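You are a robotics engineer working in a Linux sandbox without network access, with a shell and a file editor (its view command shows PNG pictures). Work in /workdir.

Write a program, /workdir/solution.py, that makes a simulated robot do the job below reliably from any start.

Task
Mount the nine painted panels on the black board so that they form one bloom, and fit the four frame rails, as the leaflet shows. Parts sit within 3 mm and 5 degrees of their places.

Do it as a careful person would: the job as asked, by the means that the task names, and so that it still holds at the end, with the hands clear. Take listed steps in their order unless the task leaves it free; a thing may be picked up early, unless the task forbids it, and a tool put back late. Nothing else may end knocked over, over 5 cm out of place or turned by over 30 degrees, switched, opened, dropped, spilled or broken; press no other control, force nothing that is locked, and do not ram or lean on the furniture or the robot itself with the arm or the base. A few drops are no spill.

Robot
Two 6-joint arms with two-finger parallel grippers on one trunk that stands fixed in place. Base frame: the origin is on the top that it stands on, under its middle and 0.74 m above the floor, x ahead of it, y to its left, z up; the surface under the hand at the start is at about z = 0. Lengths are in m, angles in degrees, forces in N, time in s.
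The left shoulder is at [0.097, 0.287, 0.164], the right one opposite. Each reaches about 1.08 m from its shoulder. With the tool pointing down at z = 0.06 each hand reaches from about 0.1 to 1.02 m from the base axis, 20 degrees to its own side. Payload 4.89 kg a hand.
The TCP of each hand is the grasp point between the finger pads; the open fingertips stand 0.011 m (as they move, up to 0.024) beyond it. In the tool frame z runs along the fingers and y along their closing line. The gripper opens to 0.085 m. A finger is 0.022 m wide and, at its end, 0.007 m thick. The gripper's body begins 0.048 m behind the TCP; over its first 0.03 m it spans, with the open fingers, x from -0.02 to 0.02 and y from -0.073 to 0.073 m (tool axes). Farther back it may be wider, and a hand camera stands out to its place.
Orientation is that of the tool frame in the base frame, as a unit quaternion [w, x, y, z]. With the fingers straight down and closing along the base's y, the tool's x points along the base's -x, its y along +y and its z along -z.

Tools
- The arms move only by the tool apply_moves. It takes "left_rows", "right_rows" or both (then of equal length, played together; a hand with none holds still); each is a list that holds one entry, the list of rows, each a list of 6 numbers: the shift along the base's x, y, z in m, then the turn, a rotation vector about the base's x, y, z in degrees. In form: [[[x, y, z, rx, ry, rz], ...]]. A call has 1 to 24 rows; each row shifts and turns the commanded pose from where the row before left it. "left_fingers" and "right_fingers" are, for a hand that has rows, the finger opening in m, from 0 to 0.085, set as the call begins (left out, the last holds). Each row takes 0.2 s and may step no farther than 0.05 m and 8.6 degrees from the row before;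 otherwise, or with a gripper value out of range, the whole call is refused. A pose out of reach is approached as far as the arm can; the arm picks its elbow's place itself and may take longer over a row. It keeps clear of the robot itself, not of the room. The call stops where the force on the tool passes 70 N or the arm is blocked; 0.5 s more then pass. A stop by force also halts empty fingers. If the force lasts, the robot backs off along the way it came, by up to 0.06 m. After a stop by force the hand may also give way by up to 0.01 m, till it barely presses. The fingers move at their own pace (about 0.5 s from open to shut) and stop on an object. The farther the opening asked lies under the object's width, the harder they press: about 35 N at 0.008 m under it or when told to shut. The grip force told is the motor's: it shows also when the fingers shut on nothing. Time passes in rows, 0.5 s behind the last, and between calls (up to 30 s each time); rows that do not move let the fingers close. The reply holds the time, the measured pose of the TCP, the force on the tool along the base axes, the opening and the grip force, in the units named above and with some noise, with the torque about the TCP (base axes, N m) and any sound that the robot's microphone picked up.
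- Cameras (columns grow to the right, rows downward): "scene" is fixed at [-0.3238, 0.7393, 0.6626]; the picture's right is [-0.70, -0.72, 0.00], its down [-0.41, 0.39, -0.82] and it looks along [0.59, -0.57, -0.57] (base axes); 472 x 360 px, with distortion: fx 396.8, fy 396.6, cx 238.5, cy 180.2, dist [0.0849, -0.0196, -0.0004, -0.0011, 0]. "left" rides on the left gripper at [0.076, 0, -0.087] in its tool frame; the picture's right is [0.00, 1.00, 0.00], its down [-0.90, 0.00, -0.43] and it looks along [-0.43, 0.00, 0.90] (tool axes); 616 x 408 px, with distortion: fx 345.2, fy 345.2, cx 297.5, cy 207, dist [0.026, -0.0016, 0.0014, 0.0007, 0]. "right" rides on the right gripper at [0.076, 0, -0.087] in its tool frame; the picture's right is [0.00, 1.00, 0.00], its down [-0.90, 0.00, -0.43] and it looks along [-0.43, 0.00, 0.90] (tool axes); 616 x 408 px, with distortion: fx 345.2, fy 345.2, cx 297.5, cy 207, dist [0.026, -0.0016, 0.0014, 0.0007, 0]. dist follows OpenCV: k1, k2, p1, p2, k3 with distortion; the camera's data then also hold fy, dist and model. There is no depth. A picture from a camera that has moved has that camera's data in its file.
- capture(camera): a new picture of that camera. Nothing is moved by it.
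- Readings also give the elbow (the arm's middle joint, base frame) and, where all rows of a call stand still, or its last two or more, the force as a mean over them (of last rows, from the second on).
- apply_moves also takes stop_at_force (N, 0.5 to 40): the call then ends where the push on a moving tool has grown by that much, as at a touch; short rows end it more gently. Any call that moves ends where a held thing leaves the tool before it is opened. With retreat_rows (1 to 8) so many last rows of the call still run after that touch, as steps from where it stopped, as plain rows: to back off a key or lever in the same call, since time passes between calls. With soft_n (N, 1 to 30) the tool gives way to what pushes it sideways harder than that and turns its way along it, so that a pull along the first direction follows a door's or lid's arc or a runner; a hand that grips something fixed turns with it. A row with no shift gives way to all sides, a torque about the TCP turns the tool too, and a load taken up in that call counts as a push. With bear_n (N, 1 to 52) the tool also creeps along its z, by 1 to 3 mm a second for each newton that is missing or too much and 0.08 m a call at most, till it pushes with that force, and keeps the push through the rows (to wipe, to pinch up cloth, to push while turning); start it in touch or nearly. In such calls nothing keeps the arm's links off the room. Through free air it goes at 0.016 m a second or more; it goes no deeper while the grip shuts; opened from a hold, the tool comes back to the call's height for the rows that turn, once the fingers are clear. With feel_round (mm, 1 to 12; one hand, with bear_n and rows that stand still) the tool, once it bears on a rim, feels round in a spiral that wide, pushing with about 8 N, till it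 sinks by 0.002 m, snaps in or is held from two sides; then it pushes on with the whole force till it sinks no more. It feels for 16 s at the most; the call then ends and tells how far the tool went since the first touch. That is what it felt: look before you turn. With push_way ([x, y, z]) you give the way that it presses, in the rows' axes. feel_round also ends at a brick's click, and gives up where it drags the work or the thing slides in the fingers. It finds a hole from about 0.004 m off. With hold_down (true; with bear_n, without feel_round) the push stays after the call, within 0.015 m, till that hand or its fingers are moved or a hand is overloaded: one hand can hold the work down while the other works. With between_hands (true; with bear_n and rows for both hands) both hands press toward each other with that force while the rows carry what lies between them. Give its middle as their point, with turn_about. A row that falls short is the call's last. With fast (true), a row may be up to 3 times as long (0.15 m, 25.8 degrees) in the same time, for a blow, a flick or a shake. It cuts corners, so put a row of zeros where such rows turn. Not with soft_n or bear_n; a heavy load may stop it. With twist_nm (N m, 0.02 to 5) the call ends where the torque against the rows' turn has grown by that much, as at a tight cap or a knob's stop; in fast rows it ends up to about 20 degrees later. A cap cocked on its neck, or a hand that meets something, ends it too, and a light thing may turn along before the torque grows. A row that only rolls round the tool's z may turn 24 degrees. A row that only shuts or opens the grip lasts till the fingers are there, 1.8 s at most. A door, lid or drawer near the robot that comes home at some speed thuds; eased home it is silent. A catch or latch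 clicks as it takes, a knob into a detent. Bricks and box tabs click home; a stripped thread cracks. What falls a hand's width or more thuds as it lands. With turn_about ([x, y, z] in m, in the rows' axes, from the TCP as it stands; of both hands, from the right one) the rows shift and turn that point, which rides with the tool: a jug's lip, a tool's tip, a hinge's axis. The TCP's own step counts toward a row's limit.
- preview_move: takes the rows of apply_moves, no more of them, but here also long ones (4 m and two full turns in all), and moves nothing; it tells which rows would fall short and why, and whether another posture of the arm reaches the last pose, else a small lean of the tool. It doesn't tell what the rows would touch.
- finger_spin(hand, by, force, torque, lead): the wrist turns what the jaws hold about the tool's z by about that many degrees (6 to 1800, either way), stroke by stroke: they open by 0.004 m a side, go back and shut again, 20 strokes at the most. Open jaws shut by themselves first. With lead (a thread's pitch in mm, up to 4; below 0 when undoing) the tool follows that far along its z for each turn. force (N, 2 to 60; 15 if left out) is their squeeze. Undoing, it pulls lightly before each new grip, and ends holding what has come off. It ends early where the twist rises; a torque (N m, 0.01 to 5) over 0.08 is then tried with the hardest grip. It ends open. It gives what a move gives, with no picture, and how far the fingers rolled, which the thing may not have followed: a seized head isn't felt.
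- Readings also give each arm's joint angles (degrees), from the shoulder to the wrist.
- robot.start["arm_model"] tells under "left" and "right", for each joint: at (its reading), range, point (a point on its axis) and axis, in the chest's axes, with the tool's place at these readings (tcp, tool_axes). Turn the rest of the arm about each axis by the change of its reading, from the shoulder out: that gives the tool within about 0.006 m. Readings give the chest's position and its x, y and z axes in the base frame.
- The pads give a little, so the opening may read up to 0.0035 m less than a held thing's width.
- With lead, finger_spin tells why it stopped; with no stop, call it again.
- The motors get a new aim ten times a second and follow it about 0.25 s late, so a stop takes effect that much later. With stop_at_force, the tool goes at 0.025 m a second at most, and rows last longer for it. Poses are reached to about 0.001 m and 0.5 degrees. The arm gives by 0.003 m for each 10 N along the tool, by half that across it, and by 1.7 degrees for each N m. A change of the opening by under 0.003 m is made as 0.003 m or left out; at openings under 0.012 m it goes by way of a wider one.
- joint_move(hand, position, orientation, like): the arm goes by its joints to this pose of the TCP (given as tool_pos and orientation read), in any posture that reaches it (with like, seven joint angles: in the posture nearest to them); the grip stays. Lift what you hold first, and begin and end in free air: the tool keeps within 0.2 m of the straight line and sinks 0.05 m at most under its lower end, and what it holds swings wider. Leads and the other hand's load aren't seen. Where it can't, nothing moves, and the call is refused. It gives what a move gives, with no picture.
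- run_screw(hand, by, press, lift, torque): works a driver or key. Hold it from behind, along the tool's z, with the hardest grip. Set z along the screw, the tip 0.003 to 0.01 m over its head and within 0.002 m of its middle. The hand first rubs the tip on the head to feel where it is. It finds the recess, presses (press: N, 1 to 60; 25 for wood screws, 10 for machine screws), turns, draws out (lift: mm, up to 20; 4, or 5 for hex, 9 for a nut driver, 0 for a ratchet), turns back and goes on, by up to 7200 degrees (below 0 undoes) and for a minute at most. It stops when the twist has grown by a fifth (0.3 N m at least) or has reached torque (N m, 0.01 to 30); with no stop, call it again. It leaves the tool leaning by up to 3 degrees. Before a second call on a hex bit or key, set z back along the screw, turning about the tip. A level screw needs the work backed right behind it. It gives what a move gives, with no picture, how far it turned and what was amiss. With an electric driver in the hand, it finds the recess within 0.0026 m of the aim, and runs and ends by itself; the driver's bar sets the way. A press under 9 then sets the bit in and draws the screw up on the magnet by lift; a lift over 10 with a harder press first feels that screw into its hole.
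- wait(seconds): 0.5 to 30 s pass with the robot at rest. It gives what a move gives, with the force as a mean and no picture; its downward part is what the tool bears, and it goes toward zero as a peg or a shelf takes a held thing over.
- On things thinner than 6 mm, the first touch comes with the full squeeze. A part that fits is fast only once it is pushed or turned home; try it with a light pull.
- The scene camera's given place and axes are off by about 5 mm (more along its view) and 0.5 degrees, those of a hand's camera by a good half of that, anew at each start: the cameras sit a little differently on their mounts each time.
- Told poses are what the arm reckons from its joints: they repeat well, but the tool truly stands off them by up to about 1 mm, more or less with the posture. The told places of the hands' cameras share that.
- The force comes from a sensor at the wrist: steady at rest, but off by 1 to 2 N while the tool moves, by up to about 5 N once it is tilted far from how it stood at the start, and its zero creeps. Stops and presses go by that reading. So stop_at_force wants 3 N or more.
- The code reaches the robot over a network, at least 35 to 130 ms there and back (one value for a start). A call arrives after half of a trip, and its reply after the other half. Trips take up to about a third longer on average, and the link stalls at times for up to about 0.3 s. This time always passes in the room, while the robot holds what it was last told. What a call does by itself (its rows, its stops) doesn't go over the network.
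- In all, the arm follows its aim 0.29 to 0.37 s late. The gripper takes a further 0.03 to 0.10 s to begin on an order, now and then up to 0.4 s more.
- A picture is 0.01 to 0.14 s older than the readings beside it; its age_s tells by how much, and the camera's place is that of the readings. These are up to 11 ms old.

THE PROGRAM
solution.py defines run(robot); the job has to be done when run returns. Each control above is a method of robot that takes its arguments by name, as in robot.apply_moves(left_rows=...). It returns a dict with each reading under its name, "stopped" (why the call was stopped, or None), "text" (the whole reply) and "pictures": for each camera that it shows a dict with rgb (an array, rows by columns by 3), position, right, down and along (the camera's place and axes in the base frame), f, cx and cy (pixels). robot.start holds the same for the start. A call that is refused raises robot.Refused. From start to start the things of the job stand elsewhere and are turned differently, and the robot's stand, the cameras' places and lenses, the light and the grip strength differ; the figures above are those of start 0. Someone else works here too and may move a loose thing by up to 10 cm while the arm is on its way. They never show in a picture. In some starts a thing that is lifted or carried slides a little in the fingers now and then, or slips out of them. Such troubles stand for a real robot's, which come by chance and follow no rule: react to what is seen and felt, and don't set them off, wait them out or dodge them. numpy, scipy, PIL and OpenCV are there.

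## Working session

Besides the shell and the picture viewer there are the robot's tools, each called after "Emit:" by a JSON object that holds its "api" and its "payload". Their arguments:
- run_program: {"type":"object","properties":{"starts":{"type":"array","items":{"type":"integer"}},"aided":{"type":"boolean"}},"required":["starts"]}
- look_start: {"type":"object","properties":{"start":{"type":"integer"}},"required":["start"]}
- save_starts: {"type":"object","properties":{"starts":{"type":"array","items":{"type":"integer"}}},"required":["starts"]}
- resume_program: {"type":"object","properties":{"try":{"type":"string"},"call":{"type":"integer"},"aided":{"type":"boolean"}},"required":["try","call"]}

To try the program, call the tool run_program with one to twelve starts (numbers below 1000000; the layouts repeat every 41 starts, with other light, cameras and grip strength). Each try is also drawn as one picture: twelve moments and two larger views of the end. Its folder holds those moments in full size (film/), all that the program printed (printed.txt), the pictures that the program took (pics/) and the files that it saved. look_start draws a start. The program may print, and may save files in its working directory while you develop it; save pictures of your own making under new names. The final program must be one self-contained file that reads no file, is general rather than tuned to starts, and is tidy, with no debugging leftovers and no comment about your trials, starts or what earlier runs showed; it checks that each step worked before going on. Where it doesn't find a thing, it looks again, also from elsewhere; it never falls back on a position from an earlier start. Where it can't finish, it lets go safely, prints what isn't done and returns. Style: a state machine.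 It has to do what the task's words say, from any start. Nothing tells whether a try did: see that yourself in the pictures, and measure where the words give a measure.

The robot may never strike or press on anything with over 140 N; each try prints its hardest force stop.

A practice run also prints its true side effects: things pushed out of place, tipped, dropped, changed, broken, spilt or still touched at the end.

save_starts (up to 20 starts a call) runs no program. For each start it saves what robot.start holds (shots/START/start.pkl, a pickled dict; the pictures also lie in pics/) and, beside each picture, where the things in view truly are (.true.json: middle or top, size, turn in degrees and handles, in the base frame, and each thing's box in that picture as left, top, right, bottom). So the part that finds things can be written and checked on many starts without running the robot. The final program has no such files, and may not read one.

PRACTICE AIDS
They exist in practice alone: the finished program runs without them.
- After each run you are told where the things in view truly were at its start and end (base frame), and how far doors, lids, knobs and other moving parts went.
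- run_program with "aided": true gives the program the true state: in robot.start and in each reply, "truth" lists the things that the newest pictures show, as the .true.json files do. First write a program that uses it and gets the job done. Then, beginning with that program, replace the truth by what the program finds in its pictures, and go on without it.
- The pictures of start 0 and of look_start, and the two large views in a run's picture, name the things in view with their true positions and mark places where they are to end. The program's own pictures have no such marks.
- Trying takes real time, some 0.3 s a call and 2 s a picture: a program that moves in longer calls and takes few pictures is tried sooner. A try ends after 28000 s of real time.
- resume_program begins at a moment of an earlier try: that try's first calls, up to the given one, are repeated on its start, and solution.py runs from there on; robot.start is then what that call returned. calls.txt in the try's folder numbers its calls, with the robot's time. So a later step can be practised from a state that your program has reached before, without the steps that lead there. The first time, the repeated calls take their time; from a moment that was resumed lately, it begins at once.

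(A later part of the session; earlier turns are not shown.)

```bash
cd /workdir; cat src/a_geometry.py src/b_models.py src/d_arm.py
```

```text
"""Mounts nine painted panels and four frame rails on the black board of the "Framed Bloom" kit.

The hand cameras find the parts by fitting models of them, and are calibrated on the board.
A state machine then takes the parts in the leaflet's order and checks each step.
Lengths are in metres, angles in degrees, and poses are 4 x 4 matrices in the base frame.
"""
import base64
import itertools
from dataclasses import dataclass

import cv2
import numpy as np
from scipy.optimize import least_squares
from scipy.spatial import ConvexHull
from scipy.spatial.transform import Rotation

# ---------------------------------------------------------------- geometry

UP = np.array([0.0, 0.0, 1.0])


def pose(shift=(0, 0, 0), turn=(0, 0, 0)):
    """Pose, or stack of poses, from a shift and a rotation vector."""
    shift, turn = np.broadcast_arrays(np.asarray(shift, float), np.asarray(turn, float))
    result = np.tile(np.eye(4), shift.shape[:-1] + (1, 1))
    result[..., :3, :3] = Rotation.from_rotvec(np.radians(turn)).as_matrix()
    result[..., :3, 3] = shift
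    return result


def flat_pose(x, y, z, yaw):
    x, y, z, yaw = np.broadcast_arrays(x, y, z, yaw)
    return pose(np.stack([x, y, z], -1), yaw[..., None] * UP)


def shifted(frame, shift):
    result = frame.copy()
    result[..., :3, 3] += shift
    return result


def inverse(frame):
    return np.linalg.inv(frame)


def rotate(frame, vectors):
    return vectors @ np.swapaxes(frame[..., :3, :3], -1, -2)


def apply(frame, points):
    return rotate(frame, points) + frame[..., None, :3, 3]


def turn_between(start, end):
    """Rotation vector, about the base axes, that turns one pose into another."""
    return Rotation.from_matrix(rotate(start, end[..., :3, :3])).as_rotvec(degrees=True)


def gap_between(start, end):
    return norm(end[..., :3, 3] - start[..., :3, 3]), norm(turn_between(start, end))


def yaw_of(frame):
    return np.degrees(np.arctan2(frame[1, 0], frame[0, 0]))


def tilt_of(frame):
    return np.degrees(np.arccos(np.clip(frame[2, 2], -1, 1)))


def norm(vectors):
    return np.linalg.norm(vectors, axis=-1)


def unit(vectors):
    return vectors / np.maximum(norm(vectors), 1e-12)[..., None]


def dot(a, b):
    return (a * b).sum(-1)


def grid(*axes):
    return np.stack(np.meshgrid(*axes, indexing="ij"), -1).reshape(-1, len(axes)).astype(float)


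def spread(low, high, step):
    """Middles of equal cells, about one step wide, between two bounds."""
    count = max(1, round((high - low) / step))
    return low + (np.arange(count) + 0.5) * (high - low) / count


def circle(radius, z, count):
    angle = np.arange(count) * 2 * np.pi / count
    return np.c_[radius * np.cos(angle), radius * np.sin(angle), np.full(count, z)]


def segment_distances(first, second):
    """Distances between all segments (..., n, 2, 3) and all segments (..., m, 2, 3)."""
    u = (first[..., 1, :] - first[..., 0, :])[..., :, None, :]
    v = (second[..., 1, :] - second[..., 0, :])[..., None, :, :]
    w = first[..., :, None, 0, :] - second[..., None, :, 0, :]
    uu, vv, uv, uw, vw = dot(u, u) + 1e-12, dot(v, v) + 1e-12, dot(u, v), dot(u, w), dot(v, w)
    s = np.clip((uv * vw - uw * vv) / (uu * vv - uv * uv + 1e-14), 0, 1)
    t = np.clip((uv * s + vw) / vv, 0, 1)
    s = np.clip((uv * t - uw) / uu, 0, 1)
    return norm(w + s[..., None] * u - t[..., None] * v)


@dataclass
class Solid:
    """Convex body: its corners, and its faces as outward normals with offsets."""
    corners: np.ndarray
    normals: np.ndarray
    offsets: np.ndarray

    @staticmethod
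    def around(points):
        points = np.asarray(points, float)
        planes = ConvexHull(points).equations
        planes = planes[np.unique(planes.round(5) + 0.0, axis=0, return_index=True)[1]]
        return Solid(points, planes[:, :3], planes[:, 3])

    @staticmethod
    def box(xs, ys, zs):
        return Solid.around(grid(xs, ys, zs))

    def at(self, frame):
        normals = rotate(frame, self.normals)
        return Solid(apply(frame, self.corners), normals, self.offsets - normals @ frame[:3, 3])

    def distance(self, points):
        """Signed distance; beside edges and corners it errs on the near side."""
        return (points @ self.normals.T + self.offsets).max(-1)

    def hides(self, points, eye, margin=-0.0002):
        """Which points have this body, grown by the margin, between them and the eye."""
        outside = points @ self.normals.T + self.offsets - margin
        rate = (eye - points) @ self.normals.T
        crossing = -outside / np.where(np.abs(rate) < 1e-12, 1e-12, rate)
        enter = np.where(rate <= -1e-12, crossing, 0).max(-1)
        leave = np.where(rate > -1e-12, crossing, 1).min(-1)
        return np.maximum(enter, 0) < np.minimum(leave, 1)

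    def edges(self):
        on_face = np.abs(self.corners @ self.normals.T + self.offsets) < 1e-6
        pairs = itertools.combinations(range(len(self.corners)), 2)
        return [self.corners[[a, b]] for a, b in pairs if (on_face[a] & on_face[b]).sum() >= 2]


# ---------------------------------------------------------------- models of the things

# Board frame: x runs from the near row to the far row of the leaflet's top view, y to its left.
BOARD_HALF = np.array([0.107, 0.114])
BOARD_TOP, BLOCK_TOP, PIN_TOP = 0.009, 0.019, 0.031
PINS = BOARD_HALF - 0.009
ROWS = ((0.0555, 0.043), (-0.005, 0.054), (-0.0605, 0.033))         # middle, depth
COLUMNS = ((0.065, 0.038), (0.005, 0.058), (-0.06, 0.048))          # middle, width
PANEL_GAP, PANEL_HEIGHT, PANEL_WALL = 0.012, 0.018, 0.0075
RAIL_WIDTH, RAIL_HEIGHT, RAIL_LAP, HOLE_RADIUS = 0.018, 0.022, 0.0185, 0.0035
CLOCK_RADIUS, CLOCK_HEIGHTS = 0.085, (0.03, 0.038)
LEAFLET_HALF, LEAFLET_HEIGHT, LEAFLET_RIDGE = np.array([0.0965, 0.21]), 0.265, 0.0885

TABLE_RGB = np.array([140.0, 160.0, 128.0])
BOARD_RGB, BLOCK_RGB, RAIL_RGB = (50, 48, 48), (188, 158, 108), (150, 117, 74)
PAPER_RGB, CLOCK_RGB = (178, 176, 168), (38, 58, 88)
PAINT_BLURS = np.array([0.0007, 0.0012, 0.0019, 0.003])

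# The bloom as the leaflet shows it from above, without the gaps: a WebP picture, one pixel a millimetre.
BLOOM = """
@BLOOM@
"""


@dataclass(eq=False)
class Model:
    """What a thing looks like: solids, points on its edges, and coloured points on its faces."""
    name: str
    solids: list
    edge_points: np.ndarray
    edge_ways: np.ndarray
    edge_normals: np.ndarray            # the two faces that meet at each edge point
    skin_points: np.ndarray
    skin_normals: np.ndarray
    skin_colours: np.ndarray            # one set for each of PAINT_BLURS
    half: np.ndarray
    crease_weight: float = 0.6          # of edges between two faces in view, against outline edges
    patterned: bool = False
    mottle: float = 1.0                 # how far its colours may stray, in clear differences
    turn_range: float = 360.0
    turn_step: float = 12.0


def edge_samples(solid, step, wanted=lambda middle: True, shortest=0.008):
    """Rows of point, direction and the two face normals, along the edges of a solid."""
    rows = []
    for start, end in solid.edges():
        length = norm(end - start)
        on_edge = np.abs(solid.normals @ (start + end) / 2 + solid.offsets) < 1e-6
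        if length >= shortest:
            points = start + spread(0.001, length - 0.001, step)[:, None] * unit(end - start)
            rows += [[point, unit(end - start), *solid.normals[on_edge][:2]] for point in points if wanted(point)]
    return rows


def ring_samples(middle, radius, count):
    return [[middle + point, unit(np.cross(UP, point)), UP, -UP] for point in circle(radius, 0, count)]


def build_model(name, solids, edges, patches, half, **traits):
    """Patches are (points, normal, colour); the colour is one for all, or one for each blur and point."""
    edges = np.array(edges)
    normals = np.vstack([np.broadcast_to(normal, points.shape) for points, normal, _ in patches])
    colours = np.concatenate([np.broadcast_to(colour, (len(PAINT_BLURS),) + points.shape)
                              for points, _, colour in patches], 1)
    return Model(name, solids, edges[:, 0], edges[:, 1], edges[:, 2:], np.vstack([patch[0] for patch in patches]),
                 normals, colour_features(colours), np.array(half), **traits)


def panel_model(bloom, row, column):
    depth, width = ROWS[row][1], COLUMNS[column][1]
    top, left = (round(1000 * sum(size for _, size in cells)) for cells in (ROWS[:row], COLUMNS[:column]))
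    paint = bloom[top:top + round(1000 * depth), left:left + round(1000 * width)]
    half = np.array([depth, width, PANEL_HEIGHT]) / 2
    box = Solid.box(*np.c_[-half, half])
    points = grid(*(spread(-h + 0.002, h - 0.002, 0.003) for h in half[:2]), (half[2],))
    pixels = (1000 * (half[:2] - points[:, :2]) - 0.5)[:, ::-1]
    colours = [sample(cv2.GaussianBlur(paint, (0, 0), 1000 * blur), pixels) for blur in PAINT_BLURS]
    return build_model(f"panel {3 * row + column + 1}", [box], edge_samples(box, 0.004), [(points, UP, colours)],
                       half, patterned=True)


def rail_model(name, length, tabs_up):
    """A bar with half-lapped ends; its tabs lie at the top or at the bottom."""
    half = np.array([length, RAIL_WIDTH, RAIL_HEIGHT]) / 2
    shoulder, sides = half[0] - RAIL_LAP, (-half[1], half[1])
    tab_top = half[2] if tabs_up else 0.0
    body = Solid.box((-shoulder, shoulder), sides, (-half[2], half[2]))
    tabs = Solid.box((-half[0], half[0]), sides, (tab_top - half[2], tab_top))
    edges = edge_samples(body, 0.006, lambda p: abs(p[0]) < shoulder - 1e-4)
    edges += edge_samples(body, 0.002, lambda p: abs(p[0]) > shoulder - 1e-4 and (p[2] > 0) != tabs_up)
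    edges += edge_samples(tabs, 0.002, lambda p: abs(p[0]) > shoulder)
    for end in (-1, 1):
        edges += ring_samples(np.array([end * (half[0] - 0.009), 0, tab_top]), HOLE_RADIUS, 14)
    patches = [(grid(spread(-shoulder, shoulder, 0.008), (-0.005, 0, 0.005), (half[2],)), UP, RAIL_RGB),
               (grid(np.outer((-1, 1), half[0] - np.array([0.003, 0.014])).ravel(), (-0.006, 0.006), (tab_top,)),
                UP, RAIL_RGB)]
    return build_model(name, [body, tabs], edges, patches, half, turn_range=180.0, turn_step=3.0)


def board_model():
    slab = Solid.box(*np.c_[-BOARD_HALF, BOARD_HALF], (0, BOARD_TOP))
    blocks = []
    for (x, depth), (y, width) in itertools.product(ROWS, COLUMNS):
        half = np.array([depth, width]) / 2 - PANEL_WALL
        levels = ((half, BOARD_TOP), (half, BLOCK_TOP - 0.0035), (half - 0.0025, BLOCK_TOP))
        blocks.append(Solid.around(np.vstack([grid(*np.c_[-h, h], (z,)) for h, z in levels]) + [x, y, 0]))
    pins = [Solid.around(np.vstack([circle(0.003, z, 8) for z in (BOARD_TOP, PIN_TOP)]) + [x, y, 0])
            for x, y in grid(*np.c_[-PINS, PINS])]
    cleats = [Solid.box((s * 0.1075, s * 0.1235), (y - 0.015, y + 0.015), (0, 0.007))
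              for s in (-1, 1) for y in (-0.0685, 0.0685)]
    cleats += [Solid.box((-0.015, 0.015), (s * 0.1145, s * 0.1305), (0, 0.007)) for s in (-1, 1)]
    edges = edge_samples(slab, 0.008, shortest=0.1) + sum((edge_samples(block, 0.005) for block in blocks), [])
    points = grid(*(spread(-h, h, 0.012) for h in BOARD_HALF), (BLOCK_TOP - 0.0005,))
    to_block = np.min([block.distance(points) for block in blocks], 0)
    patches = [(points[to_block < 0] + 0.0005 * UP, UP, BLOCK_RGB),
               (points[to_block > 0.008] * [1, 1, 0] + BOARD_TOP * UP, UP, BOARD_RGB)]
    return build_model("board", [slab] + blocks + pins + cleats, edges, patches, np.r_[BOARD_HALF, BOARD_TOP],
                       crease_weight=0.0, patterned=True, turn_step=5.0)


def clock_model():
    """The raised clock face of the neighbouring kit, which may overhang a rail."""
    low, high = CLOCK_HEIGHTS
    disc = Solid.around(np.vstack([circle(CLOCK_RADIUS + 0.001, z, 24) for z in (low, high)]))
    puck = Solid.around(np.vstack([circle(0.042, z, 12) for z in (0, low)]))
    patches = [(np.vstack([circle(0.078, high, 24), circle(0.064, high, 24)]), UP, CLOCK_RGB),
               (circle(0.015, high, 8), UP, (112, 122, 122))]
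    return build_model("clock face", [disc, puck], ring_samples(high * UP, CLOCK_RADIUS, 60), patches,
                       (CLOCK_RADIUS, CLOCK_RADIUS, high), mottle=2.2, turn_range=1.0)


def leaflet_model():
    """A card that leans back from its front edge, which lies towards -x."""
    depth, width = LEAFLET_HALF
    tent = Solid.around(np.vstack([grid((-depth, depth), (-width, width), (0,)),
                                   grid((LEAFLET_RIDGE, depth), (-width, width), (LEAFLET_HEIGHT,))]))
    slope = unit(np.array([LEAFLET_RIDGE + depth, 0, LEAFLET_HEIGHT]))
    facing = np.cross(slope, [0, 1, 0])
    on_face = lambda ups, ys: np.array([[-depth, y, 0] + up * slope for up, y in grid(ups, ys)])
    along, ups = spread(-width, width, 0.015), spread(0, 0.12, 0.015)
    edges = [[point, (0, 1, 0), facing, -UP] for point in on_face((0,), along)]
    edges += [[point, slope, facing, -facing] for point in on_face(ups, (-width, width))]
    patches = [(on_face((0.008,), along), facing, PAPER_RGB),
               (on_face(ups, (-width + 0.007, width - 0.007)), facing, PAPER_RGB),
               (grid((-depth - 0.012,), along, (0,)), UP, TABLE_RGB),
               (grid((-depth - 0.005, -depth + 0.01), (-width - 0.015, width + 0.015), (0,)), UP, TABLE_RGB)]
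    return build_model("leaflet", [tent], edges, patches, (depth, width, LEAFLET_HEIGHT), turn_step=3.0)


def kit_models():
    """The nine panels by row and column, and the two kinds of rail."""
    picture = cv2.imdecode(np.frombuffer(base64.b64decode(BLOOM), np.uint8), cv2.IMREAD_COLOR)
    bloom = picture[..., ::-1].astype(np.float32)
    panels = {cell: panel_model(bloom, *cell) for cell in itertools.product(range(3), repeat=2)}
    return panels, rail_model("short rail", 2 * BOARD_HALF[0], False), rail_model("long rail", 2 * BOARD_HALF[1], True)


# ---------------------------------------------------------------- the arms

POINTING_DOWN = pose(turn=(0, 180, 0))
CAMERA_MOUNT = pose((0.076, 0, -0.087)) @ pose(turn=(0, -25.5, 0)) @ pose(turn=(0, 0, 90))
MAX_OPENING = 0.085
UPPER_ARM, FOREARM, WRIST_LINK, TOOL_LENGTH, SIDE_OFFSET = 0.425, 0.392, 0.1, 0.242, 0.134
JOINT_LOW = np.array([-165, -90, 12, -60, 15, -170])
JOINT_HIGH = np.array([165, 107, 161, 265, 165, 170])
# Capsules: base, shoulder, upper arm, elbow, forearm, two wrist links, gripper, knuckles, camera, fingers.
LINK_RADII = np.array([0.095, 0.09, 0.047, 0.064, 0.052, 0.044, 0.07, 0.044, 0.022, 0.016, 0.014])
FIRST_HAND_LINK = 5
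PATH_STEP, PATH_TURN = 0.01, 1.85   # between the poses of a planned path; a row covers up to four
POST = np.array([[[0, 0, 0], [0, 0, 0.07]], [[-0.07, 0, 0.09], [0.04, 0, 0.09]], [[0, 0, 0.1], [-0.19, 0, 0.7]]])
POST_RADII = np.array([0.045, 0.02, 0.03])
POST_SOLID = Solid.box((-0.11, 0.08), (-0.055, 0.055), (0.03, 0.12))
BASE_SOLID = Solid.around(np.vstack([circle(0.109, z, 16) for z in (0.03, 0.2)]))       # what the first joint sweeps


def tip_reach(opening):
    """How far the fingertips stand beyond the TCP; they swing out as they close."""
    return np.sqrt(0.05715 ** 2 - (opening / 2 - 0.0052) ** 2) - 0.0325


def hand_balls(opening):
    """The fingers, knuckles, body and camera as balls in the tool frame: middles and radii."""
    tip, inner = tip_reach(opening), opening / 2
    groups = [(grid((-0.0075, 0, 0.0075), (-inner - 0.0035, inner + 0.0035), (tip - 0.0035, tip - 0.011)), 0.0036),
              (grid((-0.004, 0.004), (-inner - 0.0097, inner + 0.0097), (tip - 0.0098, tip - 0.016)), 0.0038),
              (grid((-0.005, 0.005), (-inner - 0.0075, inner + 0.0075), (tip - 0.022, tip - 0.032)), 0.007),
              (grid((0,), (-inner - 0.012, inner + 0.012), (tip - 0.046,)), 0.014),
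              (grid((0,), (-0.035 - inner * 0.45, 0, 0.035 + inner * 0.45), (-0.05, -0.075)), 0.021),
              (grid((0,), (0,), (-0.1, -0.14, -0.18)), 0.045),
              (grid((-0.05,), (0,), (-0.11,)), 0.025),
              (grid((0.08,), (0,), (-0.095,)), 0.024)]
    return np.vstack([g for g, _ in groups]), np.concatenate([np.full(len(g), r) for g, r in groups])


class Arm:
    """One arm: its kinematics, its state as last read, and what the calibration found."""

    def __init__(self, name, start):
        self.name = name
        self.side = 1 if name == "left" else -1
        self.shoulder = np.array(start["arm_model"][name]["point"][0]) + start["chest position"]
        self.base = BASE_SOLID.at(pose(self.shoulder * [1, 1, 0]))
        self.read(start)
        self.mount = inverse(self.pose) @ camera_pose(start["pictures"][name])      # refined by calibration
        self.board = None               # the board's pose as this arm measures it
        self.balance = np.ones(3)       # the camera's white balance

    def read(self, reply):
        self.pose = pose(reply[self.name + "_tool_pos"])
        self.pose[:3, :3] = Rotation.from_quat(np.roll(reply[self.name + "_orientation"], -1)).as_matrix()
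        self.opening = reply[self.name + "_width"]
        self.squeeze = reply[self.name + "_grasp_force"]
        self.force = np.array(reply[self.name + "_contact_force"])

    def wrist_frame(self, places, fingers):
        """Heading of the arm's plane, its two level axes, and the direction of the wrist link."""
        reach = places - TOOL_LENGTH * fingers - self.shoulder
        radius = np.maximum(norm(reach[:, :2]), SIDE_OFFSET + 1e-6)
        heading = np.arctan2(reach[:, 1], reach[:, 0]) + self.side * np.arcsin(SIDE_OFFSET / radius)
        outward = np.c_[np.cos(heading), np.sin(heading), np.zeros(len(heading))]
        across = np.cross(UP, outward)
        return heading, outward, across, unit(np.cross(fingers, across))

    def solve(self, tools, opening=MAX_OPENING):
        """Joint angles and link capsules for a stack of tool poses."""
        places, closing, fingers = tools[:, :3, 3], tools[:, :3, 1], tools[:, :3, 2]
        heading, outward, across, link = self.wrist_frame(places, fingers)
        wrist = places - TOOL_LENGTH * fingers
        hinge = wrist - WRIST_LINK * link
        out, up = dot(hinge - self.shoulder, outward), hinge[:, 2] - self.shoulder[2]
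        bend = np.arccos(np.clip((out ** 2 + up ** 2 - UPPER_ARM ** 2 - FOREARM ** 2)
                                 / (2 * UPPER_ARM * FOREARM), -1, 1))
        lift = np.arctan2(out, up) - np.arctan2(FOREARM * np.sin(bend), UPPER_ARM + FOREARM * np.cos(bend))
        ahead = -tools[:, :3, 0]
        joints = np.degrees(np.c_[-self.side * heading, lift, bend,
                                  lift + bend + np.arctan2(link[:, 2], dot(link, outward)),
                                  np.arccos(np.clip(-self.side * dot(fingers, across), -1, 1)),
                                  self.side * np.arctan2(dot(ahead, np.cross(link, fingers)), dot(ahead, link))])
        shoulder = np.broadcast_to(self.shoulder, places.shape)
        elbow = shoulder + UPPER_ARM * (np.sin(lift)[:, None] * outward + np.cos(lift)[:, None] * UP)
        inward = -self.side * across
        knuckles, camera = places - 0.06 * fingers, (tools @ CAMERA_MOUNT)[:, :3, 3]
        ends = [(shoulder * [1, 1, 0], shoulder), (shoulder, shoulder + 0.142 * inward),
                (shoulder + 0.138 * inward, elbow + 0.138 * inward), (elbow, elbow + 0.138 * inward),
                (elbow, hinge - SIDE_OFFSET * inward), (hinge - SIDE_OFFSET * inward, hinge),
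                (hinge + 0.008 * link, wrist), (wrist - 0.024 * fingers, places - 0.08 * fingers),
                (knuckles - 0.05 * closing, knuckles + 0.05 * closing), (camera, camera),
                (places - opening / 2 * closing, places + opening / 2 * closing)]
        return joints, np.array(ends).transpose(2, 0, 1, 3)

    def links(self, tool=None):
        return self.solve((self.pose if tool is None else tool)[None])[1][0]

    def room(self, tools, other_links=None, opening=MAX_OPENING):
        """For each tool pose, the gap to the robot itself; -1 where a joint is out of range."""
        joints, links = self.solve(tools, opening)
        hand = slice(FIRST_HAND_LINK, None)
        pairs = [(hand, links[:, :3], LINK_RADII[:3]), (slice(1, None), POST, POST_RADII)]
        if other_links is not None:
            pairs.append((slice(1, None), other_links, LINK_RADII))
        gaps = [(segment_distances(links[:, mine], theirs) - LINK_RADII[mine, None] - radii).min((1, 2))
                for mine, theirs, radii in pairs]
        in_range = ((joints > JOINT_LOW) & (joints < JOINT_HIGH)).all(1)
        return np.where(in_range, np.min(gaps, 0), -1.0)

    def gap_to(self, tools, other_links):
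        """For each tool pose, the gap to the other arm."""
        gaps = segment_distances(self.solve(tools)[1], other_links) - LINK_RADII[:, None] - LINK_RADII
        return gaps.min((1, 2))

    def clearance(self, tools, solids, opening, load=None):
        """For each tool pose, the gap from the hand, wrist and load (points in the tool frame) to the solids."""
        middles, radii = hand_balls(opening)
        if load is not None:
            middles, radii = np.vstack([middles, load]), np.r_[radii, np.zeros(len(load))]
        wrist = self.solve(tools)[1][:, 4:8].reshape(len(tools), -1, 3)
        points = np.concatenate([apply(tools, middles), wrist], 1)
        radii = np.r_[radii, np.full(wrist.shape[1], 0.058)]
        gaps = np.full(len(tools), 1.0)
        low, high = points.min((0, 1)) - 0.1, points.max((0, 1)) + 0.1
        for solid in solids:
            if (solid.corners.max(0) > low).all() and (solid.corners.min(0) < high).all():
                gaps = np.minimum(gaps, (solid.distance(points) - radii).min(1))
        return gaps

    def leg(self, start, end, curved=False):
        """Tool poses along a line, or an arc round the base; the wrist rolls within its range."""
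        rolls = self.solve(np.array([start, end]))[0][:, 5]
        offsets = np.array([start[:3, 3], end[:3, 3]]) - self.shoulder
        radii, bearings = norm(offsets[:, :2]), np.arctan2(offsets[:, 1], offsets[:, 0])

        def along(count):
            share = np.linspace(0, 1, count + 1)[:, None]
            blend = lambda a, b: a + share * (b - a)
            places = blend(*offsets)
            if curved:
                places[:, :2] = blend(*radii) * np.c_[np.cos(blend(*bearings)), np.sin(blend(*bearings))]
            places += self.shoulder
            fingers = unit(blend(start[:3, 2], end[:3, 2]))
            link = self.wrist_frame(places, fingers)[3]
            roll = np.radians(self.side * blend(*rolls))
            back = -(np.cos(roll) * link + np.sin(roll) * np.cross(link, fingers))
            tools = pose(places)
            tools[:, :3, :3] = np.stack([back, np.cross(fingers, back), fingers], -1)
            return tools

        rough = along(12)
        shifts, turns = gap_between(rough[:-1], rough[1:])
        return along(max(1, int(np.ceil(12 * max(shifts.max() / PATH_STEP, turns.max() / PATH_TURN)))))[1:]

    def station(self, bearing, radius, height, roll=0.0):
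        """Tool pose that points down at a place given round the arm's base; bearings count outward."""
        bearing = np.radians(self.side * bearing)
        place = self.shoulder * [1, 1, 0] + [radius * np.cos(bearing), radius * np.sin(bearing), height]
        heading = np.degrees(self.wrist_frame(place[None], -UP[None])[0][0])
        return flat_pose(*place, heading + roll) @ POINTING_DOWN


def line(start, end, step=PATH_STEP):
    """Tool poses along a straight line with the shortest turn."""
    shift, turn = end[:3, 3] - start[:3, 3], turn_between(start, end)
    count = max(1, int(np.ceil(max(norm(shift) / step, norm(turn) / (PATH_TURN + 0.2)))))
    share = np.arange(1, count + 1)[:, None] / count
    tools = pose(turn=share * turn) @ start
    tools[:, :3, 3] = start[:3, 3] + share * shift
    return tools


def rows_along(start, tools):
    before = np.concatenate([start[None], tools[:-1]])
    return np.c_[tools[:, :3, 3] - before[:, :3, 3], turn_between(before, tools)].tolist()


def camera_pose(picture):
    frame = pose(picture["position"])
    frame[:3, :3] = Rotation.from_matrix(np.c_[picture["right"], picture["down"], picture["along"]]).as_matrix()
    return frame
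```

```bash
cd /workdir; cat src/e_scene.py src/f_motion.py
```

```text
# ---------------------------------------------------------------- what lies where

TABLE = Solid.box((-1, 2), (-2, 2), (-0.1, 0))
TALLEST = LEAFLET_HEIGHT + 0.01
TABLE_PLACES = grid(spread(-0.06, 0.8, 0.006), spread(-0.7, 1.15, 0.006), (0,))
FOUND, STILL_THERE = 0.68, 0.58         # scores of a match


@dataclass(eq=False)
class Seat:
    """A part's place, in the board frame."""
    name: str
    model: Model
    places: list            # more than one where the part fits either way round
    entry: float            # how far above its seat the part meets its block or pins
    step: int               # of the leaflet
    rank: int = 0           # within a step, seats of a lower rank are best filled first
    outward: tuple = (0, 0, 0)      # the side on which the part has more room to go in
    part: "Thing" = None
    tries: int = 0


@dataclass(eq=False)
class Thing:
    model: Model
    frame: np.ndarray = None            # where it was last seen
    missing: bool = True
    detail: float = 0.0                 # pixels a metre in the picture that placed it
    tumbled: bool = False               # it may lie at any height and tilt

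    def solids(self):
        return [] if self.frame is None else [solid.at(self.frame) for solid in self.model.solids]

    def points(self, frame=None):
        return apply(self.frame if frame is None else frame, self.model.edge_points)

    def note(self, frame, view):
        self.frame, self.missing, self.detail = frame, False, view.pixels_per_metre(frame[:3, 3])


def kit_seats():
    """The seats in the leaflet's order. Corners go first and the middle last, to leave room for the fingers."""
    panels, short_rail, long_rail = kit_models()
    seats = []
    for (row, column), model in panels.items():
        place = pose((ROWS[row][0], COLUMNS[column][0], BOARD_TOP + PANEL_HEIGHT / 2))
        seats.append(Seat(model.name, model, [place], BLOCK_TOP - BOARD_TOP, 1, (row == 1) + (column == 1)))
    height = BOARD_TOP + RAIL_HEIGHT / 2
    for name, side in (("left", 1), ("right", -1)):
        places = [flat_pose(0, side * PINS[1], height, yaw) for yaw in (0, 180)]
        seats.append(Seat(name + " short rail", short_rail, places, PIN_TOP - BOARD_TOP, 2))
    for name, side in (("far", 1), ("near", -1)):
        places = [flat_pose(side * PINS[0], 0, height, yaw) for yaw in (90, -90)]
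        seats.append(Seat(name + " long rail", long_rail, places, RAIL_HEIGHT / 2, 3, outward=(side, 0, 0)))
    return seats


def leeway_for(model, shift, lift=0.0):
    """Leeway that lets the ends of a model move about as far as its middle."""
    swing = np.degrees(np.array([lift, lift, 0.8 * shift]) / np.r_[model.half[1::-1], norm(model.half[:2])])
    return np.r_[shift, shift, lift, np.minimum(swing, 12)]


class Scene:
    """The board, the parts and the things in the way, as the pictures have shown them."""

    def __init__(self, arms):
        self.bases = [arm.base for arm in arms] + [POST_SOLID]
        self.seats = kit_seats()
        self.parts = [Thing(seat.model) for seat in self.seats]
        self.board, self.leaflet, self.clock = Thing(board_model()), Thing(leaflet_model()), Thing(clock_model())
        self.rail_models = list(dict.fromkeys(seat.model for seat in self.seats if not seat.model.patterned))
        self.held = None

    def loose(self):
        mounted = [seat.part for seat in self.seats]
        return [part for part in self.parts if part not in mounted and part is not self.held]

    def solids(self, *left_out):
        things = [self.board, self.leaflet, self.clock] + self.parts
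        return [solid for thing in things if thing not in left_out for solid in thing.solids()]

    def obstacles(self, *left_out):
        """The solids, the table, the robot's bases, and the space over ground that has not been looked at."""
        if self.leaflet.missing:
            unknown = Solid.box((-1, 2), (-2, 2), (0, TALLEST))
        else:
            unknown = Solid.box((0.2, 1), (-2, -0.46), (0, TALLEST)).at(self.board.frame)
        return self.solids(self.held, *left_out) + self.bases + [TABLE, unknown]

    def set_board(self, frame):
        self.board.frame = frame
        for seat in self.seats:
            if seat.part is not None:
                seat.part.frame = frame @ seat.places[0]

    def observe(self, view):
        """Brings the scene up to date with a picture."""
        if self.board.missing:
            self.find_fixture(view, self.board, self.likely_places(view, self.board.model, 0.004, 150))
        if self.board.missing:
            return
        ahead, aside, _ = (TABLE_PLACES - self.board.frame[:3, 3]).T
        if self.leaflet.missing:
            behind = TABLE_PLACES[(ahead > 0.2) & (np.abs(aside) < 0.3)]
            self.find_fixture(view, self.leaflet, behind[::2], np.arange(-30.0, 31, 3))
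        if self.clock.missing:
            beside = TABLE_PLACES[np.abs(aside) > 0.2]
            in_picture = np.abs(view.project(beside) - view.lens[:2, 2]) < view.lens[:2, 2]
            self.find_fixture(view, self.clock, beside[in_picture.all(1)])
        for part in self.loose():
            if part.frame is not None:
                self.follow(view, part)
        self.find_parts(view, [part for part in self.loose() if part.missing])

    def likely_places(self, view, model, blur, count, floor=0.0):
        """Places for the origin of a model where the picture has the colour of its middle."""
        middle = norm(model.skin_points[:, :2]) < 0.014
        height = model.skin_points[middle, 2].mean()
        rest = 0 if model is self.board.model else model.half[2]
        tops = TABLE_PLACES + (floor + rest + height) * UP
        if floor > 0:
            tops = tops[(np.abs(tops - self.board.frame[:3, 3])[:, :2] < BOARD_HALF + 0.02).all(1)]
        tops = tops[(norm(tops - view.frame[:3, 3]) < 0.65) & view.sees(tops, self.leaflet.solids())]
        if not len(tops):
            return tops
        seen = sample(view.layer("colour", blur * view.pixels_per_metre(tops.mean(0))), view.project(tops))
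        difference = norm((seen - model.skin_colours[-1, middle].mean(0)) * [0.4, 1, 1])
        return tops[np.argsort(difference)[:count]] - height * UP

    def find_fixture(self, view, thing, places, turns=None):
        fits = [refine(view, thing.model, frame, leeway_for(thing.model, 0.005), self.solids(thing))
                for frame in search(view, thing.model, places, turns)]
        frame, score = max(fits, key=lambda fit: fit[1], default=(None, 0))
        if score > FOUND:
            thing.note(frame, view)

    def shown(self, view, part):
        """The share of a part's top that the picture must show."""
        return view.sees(apply(part.frame, part.model.skin_points), self.solids(part)).mean()

    def follow(self, view, part):
        """Checks that a part is still where it was, and places it better if this picture is closer."""
        detail = view.pixels_per_metre(part.frame[:3, 3])
        if detail < 600 or self.shown(view, part) < 0.65:
            return
        leeway = leeway_for(part.model, 0.003, 0.004 * part.tumbled)
        frame, score = refine(view, part.model, part.frame, leeway, self.solids(part))
        if score < (FOUND if part.missing else STILL_THERE):
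            part.missing = part.missing or detail > 0.6 * part.detail
        elif part.missing and not part.model.patterned:
            return
        elif part.missing or detail > 0.8 * part.detail:
            part.note(frame, view)

    def find_parts(self, view, wanted):
        """Searches the picture for missing parts; the best fit takes a place."""
        others = self.solids(*wanted)
        models = list(dict.fromkeys(part.model for part in wanted))
        if not all(model.patterned for model in models):
            models = [model for model in models if model.patterned] + self.rail_models
        fits = []
        for model in models:
            tumbled = any(part.tumbled for part in wanted if part.model is model)
            guesses = [part.frame for part in wanted if part.model is model and part.frame is not None
                       and self.shown(view, part) > 0.65]
            for floor in (0, BLOCK_TOP, PIN_TOP)[:3 if tumbled else 1]:
                places = self.likely_places(view, model, 0.008 if model.patterned else 0.003, 600, floor)
                guesses += search(view, model, places, keep=3 if model.patterned else 8, least_shown=0.85)
            fits += [(*self.fit(view, model, frame, others, tumbled), model) for frame in guesses]
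        taken = [part.frame for part in self.parts if not part.missing and part is not self.held]
        for frame, score, model in sorted(fits, key=lambda fit: -fit[1]):
            if score > FOUND and self.is_vacant(model, frame, taken):
                taken.append(frame)
                kin = [part for part in wanted if part.model is model and part.missing]
                shift = lambda part: 9 if part.frame is None else norm(part.frame[:3, 3] - frame[:3, 3])
                if kin:
                    min(kin, key=shift).note(frame, view)

    def fit(self, view, model, frame, others, tumbled=False):
        """The best pose near a guess, and its score. Only its ends tell which kind a rail is."""
        leeway = leeway_for(model, 0.004, 0.005 * tumbled)
        if model.patterned:
            return refine(view, model, frame, leeway, others, least_shown=0.85, tries=100 + 100 * tumbled)
        frame, _ = refine(view, model, frame, leeway, others, blurs=(0.003, 0.0016))
        frame, score = refine(view, model, slide_along(view, model, frame, others, 0.85), leeway / 2, others, 0.85)
        return frame, with_ends(view, model, frame, score, others)

    def fit_in_seat(self, view, part, seat_frame):
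        """The pose and score of a part that ought to be in its seat; another pose has to fit clearly better."""
        model, others = part.model, self.solids(part)
        frame, score = refine(view, model, seat_frame, leeway_for(model, 0.001, 0.0004), others)
        score = with_ends(view, model, frame, score, others)
        loose, loose_score = self.fit(view, model, seat_frame, others, tumbled=True)
        if loose_score > score + 0.03:
            return polish(view, model, loose, leeway_for(model, 0.002, 0.002), others), loose_score
        return polish(view, model, frame, leeway_for(model, 0.001, 0.0005), others), score

    def is_vacant(self, model, frame, taken):
        """Whether a part could lie there: not where another one does, nor inside the board or the leaflet."""
        inner = apply(frame, model.skin_points * [0.8, 0.6, 0])
        if any(solid.distance(inner).min() < 0 for solid in self.board.solids()[:1] + self.leaflet.solids()):
            return False
        return all((np.abs(apply(inverse(frame), other[:3, 3])) > model.half * [1, 1, 1.3]).any() for other in taken)

    def confirm(self, view, part):
        """Places a part exactly, and checks that it is not turned otherwise or, a rail, of the other kind."""
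        others = self.solids(part)
        guesses = [(model, part.frame) for model in self.rail_models]
        if part.model.patterned:
            guesses = [(part.model, part.frame @ pose(turn=turn * UP)) for turn in (0, 90, 180, 270)]
        fits = [(*self.fit(view, model, frame, others, part.tumbled), model) for model, frame in guesses]
        frame, score, model = max(fits, key=lambda fit: fit[1])
        if score > FOUND and model is not part.model:
            for rail in self.loose():
                rail.missing = rail.missing or rail is part or rail.model is model
            return
        leeway = leeway_for(part.model, 0.002, 0.003 * part.tumbled) + [0, 0, 0.0002, 0, 0, 0]
        part.frame = polish(view, part.model, frame if score > FOUND else part.frame, leeway, others)


# ---------------------------------------------------------------- moving and looking

PARK_BEARINGS = (5, 40, 75, 110)
ROOM, CLEARANCE = 0.004, 0.004          # to the robot itself, and to things, on the way
WIGGLE = 0.001 * np.array([(2, 0), (-2, 0), (2, 1), (-2, 1), (2, -1), (-2, -1), (0, 2), (0, 0)])


class Setback(Exception):
    """A step did not go as planned."""


def at_height(frame, height):
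    return shifted(frame, (height - frame[2, 3]) * UP)


def viewpoints(target, distances, slants, yaws):
    """Tool poses from which the hand camera looks at the target, at a slant from straight down."""
    distance, slant, yaw = grid(distances, slants, yaws).T
    tools = pose(turn=yaw[:, None] * UP) @ pose(turn=np.outer(25.5 - slant, (0, 1, 0))) @ POINTING_DOWN
    cameras = tools @ CAMERA_MOUNT
    return shifted(tools, target - distance[:, None] * cameras[:, :3, 2] - cameras[:, :3, 3]), slant


class Hands:
    """Moves the arms clear of each other and of the scene, and takes their pictures."""

    def __init__(self, robot, arms, scene):
        self.robot, self.arms, self.scene = robot, arms, scene

    def other(self, arm):
        return self.arms[arm is self.arms[0]]

    def parks(self, arm):
        return [arm.station(bearing, 0.29, 0.38) for bearing in PARK_BEARINGS]

    def read(self, reply):
        for arm in self.arms:
            arm.read(reply)

    def play(self, arm, rows, opening=None, **options):
        """Plays rows; tells why they were stopped, if they were."""
        if opening is not None:
            options[arm.name + "_fingers"] = float(np.clip(opening, 0, MAX_OPENING))
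        for first in range(0, len(rows), 24):
            reply = self.robot.apply_moves(**{arm.name + "_rows": [rows[first:first + 24]]}, **options)
            self.read(reply)
            if reply["stopped"]:
                return reply["stopped"]
        return None

    def set_fingers(self, arm, opening):
        self.play(arm, [[0.0] * 6] * 4, opening)

    def rows_for(self, arm, legs, pace):
        """Rows along the legs of a path, with a pause at each corner and a rest at the end."""
        rows, start = [], arm.pose
        for leg in legs:
            leg = np.concatenate([line(a, b, PATH_STEP * 1.1) for a, b in zip([start, *leg], leg)])
            rows += rows_along(start, leg[::-pace][::-1]) + [[0.0] * 6]
            start = leg[-1]
        return rows + [[0.0] * 6]

    def follow(self, arm, legs, opening=None, pace=4):
        stopped = self.play(arm, self.rows_for(arm, legs, pace), opening)
        shift, turn = gap_between(arm.pose, legs[-1][-1])
        if stopped or shift > 0.004 or turn > 2:
            raise Setback(f"the {arm.name} arm did not get through: {stopped or 'out of reach'}")

    def move_straight(self, arm, target, opening=None):
        self.follow(arm, [line(arm.pose, target)], opening, 3)

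    def feel_towards(self, arm, target, force, step=0.004):
        """Goes slowly in a line; tells whether something was met on the way."""
        return self.play(arm, rows_along(arm.pose, line(arm.pose, target, step)), stop_at_force=force) is not None

    def wiggle(self, arm, frame, sink):
        """Sweeps the hand along and across a part, leaning on it a little, to let it find its way in."""
        stops = np.vstack([np.zeros(3), rotate(frame, np.c_[WIGGLE, np.zeros(len(WIGGLE))]) - sink * UP])
        self.play(arm, np.repeat(np.pad(np.diff(stops, axis=0), ((0, 0), (0, 3))) / 3, 3, 0).tolist())

    def in_reach(self, arm, legs):
        """The robot's own word on whether it can go along these legs."""
        share = 24 // len(legs)
        tools = np.concatenate([leg[::-int(np.ceil(len(leg) / share))][::-1] for leg in legs])
        reply = self.robot.preview_move(**{arm.name + "_rows": [rows_along(arm.pose, tools)]})
        return "every row is in reach" in reply["text"]

    def routes(self, arm, start, end):
        """Ways of going up or down, across, and up or down again, each as a list of legs."""
        low, high = sorted((start[2, 3], end[2, 3]))
        levels = np.array([0.09, 0.16, 0.24, 0.33, 0.42])
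        between, above = levels[(levels > low + 0.02) & (levels < high - 0.02)], levels[levels > high + 0.01]
        bearing = np.mean([np.degrees(np.arctan2(*(tool[:2, 3] - arm.shoulder[:2])[::-1])) for tool in (start, end)])
        roll = arm.solve(np.array([start, end]))[0][:, 5].mean()
        for detour, height in itertools.product((False, True), [high, *between[::-1], *[low][:int(high > low + 0.02)], *above]):
            first, last = at_height(start, height), at_height(end, height)
            stops = [first, *[arm.station(arm.side * bearing, 0.42, height, arm.side * roll)][:detour], last]
            for curved in (False, True):
                across = [arm.leg(a, b, curved) for a, b in zip(stops, stops[1:])]
                yield ([line(start, first)] * int(abs(height - start[2, 3]) > 0.001) + across
                       + [line(last, end)] * int(abs(height - end[2, 3]) > 0.001))

    def route(self, arm, start, end, other_tool, opening, load=None):
        """The first way that is clear, or no tighter than its own ends are."""
        links, obstacles = self.other(arm).links(other_tool), self.scene.obstacles()
        ends = np.array([start, end])
        least_room = np.clip(arm.room(ends, links, opening).min() - 0.002, -0.015, ROOM)
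        least_clearance = min(CLEARANCE, arm.clearance(ends, obstacles, opening, load).min() - 0.001)
        for legs in self.routes(arm, start, end):
            tools = np.concatenate(legs)
            if (arm.room(tools[::-2], links, opening).min() > least_room
                    and arm.clearance(tools, obstacles, opening, load).min() > least_clearance):
                return legs
        return None

    def way_for(self, arm, tools, opening):
        """The legs, maybe none, that park the other arm so that this one can go through the poses; else None."""
        other = self.other(arm)
        stops = [arm.pose, *tools]
        parks = [other.pose] + self.parks(other)
        gaps = np.array([arm.gap_to(np.array(tools), other.links(park)).min() for park in parks])
        for park in (parks[index] for index in np.argsort(-np.minimum(gaps, 0.035).round(2), kind="stable")):
            if all(self.route(arm, a, b, park, opening) for a, b in zip(stops, stops[1:])):
                legs = [] if park is other.pose else self.route(other, other.pose, park, arm.pose, other.opening)
                if legs is not None:
                    return legs
        return None

    def make_way(self, arm, tools, opening):
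        legs = self.way_for(arm, tools, opening)
        if legs:
            self.follow(self.other(arm), legs)
        return legs is not None

    def travel(self, arm, target, opening=None, load=None):
        span = max(arm.opening, opening or 0)
        legs = self.route(arm, arm.pose, target, self.other(arm).pose, span, load)
        if not legs and self.make_way(arm, [target], span):
            legs = self.route(arm, arm.pose, target, self.other(arm).pose, span, load)
        if not legs:
            raise Setback(f"no clear way for the {arm.name} arm")
        self.follow(arm, legs, opening, 4 if load is None else 3)

    def park(self, arm):
        self.travel(arm, self.parks(arm)[0], MAX_OPENING)

    def look(self, arm):
        self.read(self.robot.wait(seconds=0.5))
        links = np.concatenate([arm.links()[:4], self.other(arm).links(), POST])
        radii = 0.8 * np.r_[LINK_RADII[:4], LINK_RADII, POST_RADII]
        view = View(self.robot.capture(camera=arm.name)["pictures"][arm.name], arm, links, radii)
        table = view.table_colour()
        if table is not None:
            arm.balance = TABLE_RGB / table
        view.balance = np.float32(arm.balance)
        return view

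    def free_viewpoints(self, arm, target, distances, slants):
        """Reachable tool poses with a clear sight of the target, and their slants."""
        tools, slants = viewpoints(target, distances, slants, np.arange(-180.0, 180, 30))
        eyes = (tools @ CAMERA_MOUNT)[:, :3, 3]
        sights = np.stack([eyes, np.broadcast_to(target, eyes.shape)], 1)[:, None]
        free = (segment_distances(sights, arm.solve(tools)[1][:, :4])[:, 0] > LINK_RADII[:4]).all(1)
        free &= (arm.room(tools) > 0.015) & (arm.clearance(tools, self.scene.obstacles(), MAX_OPENING) > 0.02)
        free &= np.max([arm.gap_to(tools, self.other(arm).links(park)) for park in self.parks(self.other(arm))], 0) > 0.03
        for solid in self.scene.leaflet.solids():
            free &= ~solid.hides(eyes, target)
        return tools[free], slants[free]

    def go_and_look(self, options):
        """The picture from the first of the (arm, tool pose) options that can be reached."""
        for arm, tool in options[:8]:
            if self.make_way(arm, [tool], MAX_OPENING):
                self.travel(arm, tool, MAX_OPENING)
                return self.look(arm)
        return None

    def look_at(self, target, distance, earlier=()):
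        """A picture of a place on the table, if possible from another side than the earlier ones."""
        options = []
        for arm in self.arms:
            tools, slants = self.free_viewpoints(arm, target, distance * np.array([1, 1.2]), (0.0, 12.0, 25.5))
            for tool, slant in zip(tools, slants):
                shift, turn = gap_between(arm.pose, tool)
                cost = slant / 25 + shift / 0.5 + turn / 200 + 4 * norm(tool[:3, 3] - target) / distance
                cost += sum(3 * np.exp(-gap_between(view.tool, tool)[0] / 0.08 - gap_between(view.tool, tool)[1] / 90)
                            for view in earlier)
                options.append((cost, arm, tool))
        return self.go_and_look([option[1:] for option in sorted(options, key=lambda option: option[0])])

    def calibrate(self, arm):
        """Finds how the hand camera truly sits, and where the board is for this arm, from views of the board."""
        board = self.scene.board
        spots = apply(board.frame, grid((-0.04, 0.04), (-0.05, 0.05), (BOARD_TOP,)))
        found = [self.free_viewpoints(arm, spot, (0.2, 0.27), (10.0, 25.5, 38.0)) for spot in spots]
        tools, slants = (np.concatenate(column) for column in zip(*found))
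        measured = []
        for tool in in_touring_order(arm, varied(tools, np.abs(slants - 25.5) / 40, 6)):
            view = self.go_and_look([(arm, tool)])
            if view is not None:
                others = self.scene.solids(board)
                frame, score = refine(view, board.model, board.frame, leeway_for(board.model, 0.004, 0.001), others)
                if score > STILL_THERE:
                    frame = polish(view, board.model, frame, leeway_for(board.model, 0.002, 0.002), others)
                    measured.append((view, measure_edges(view, board.model, frame, 2.0, others)))
        if len(measured) < 3:
            return []
        misfit = lambda s: np.concatenate([edge_misfit(view, nudged(view.frame, s[:6]), nudged(board.frame, s[6:]), edges)
                                           for view, edges in measured])
        steps = solve_robustly(misfit, np.array([0.003] * 3 + [0.35] * 3 + [0.005, 0.005, 0, 0, 0, 1]))
        arm.mount, arm.board = nudged(arm.mount, steps[:6]), nudged(board.frame, steps[6:])
        self.scene.set_board(arm.board)
        return [view for view, _ in measured]


def varied(tools, costs, count):
    """So many of the poses, cheap and unlike one another in place and turn."""
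    traits = np.c_[tools[:, :3, 3] / 0.08, tools[:, :3, 0]]
    chosen, novelty = [], np.full(len(tools), 9.0)
    for _ in range(min(count, len(tools))):
        chosen.append((novelty - costs).argmax())
        novelty = np.minimum(novelty, norm(traits - traits[chosen[-1]]))
    return tools[chosen]


def in_touring_order(arm, tools):
    return tools[np.argsort(arm.solve(tools)[0][:, 5])] if len(tools) else tools
```

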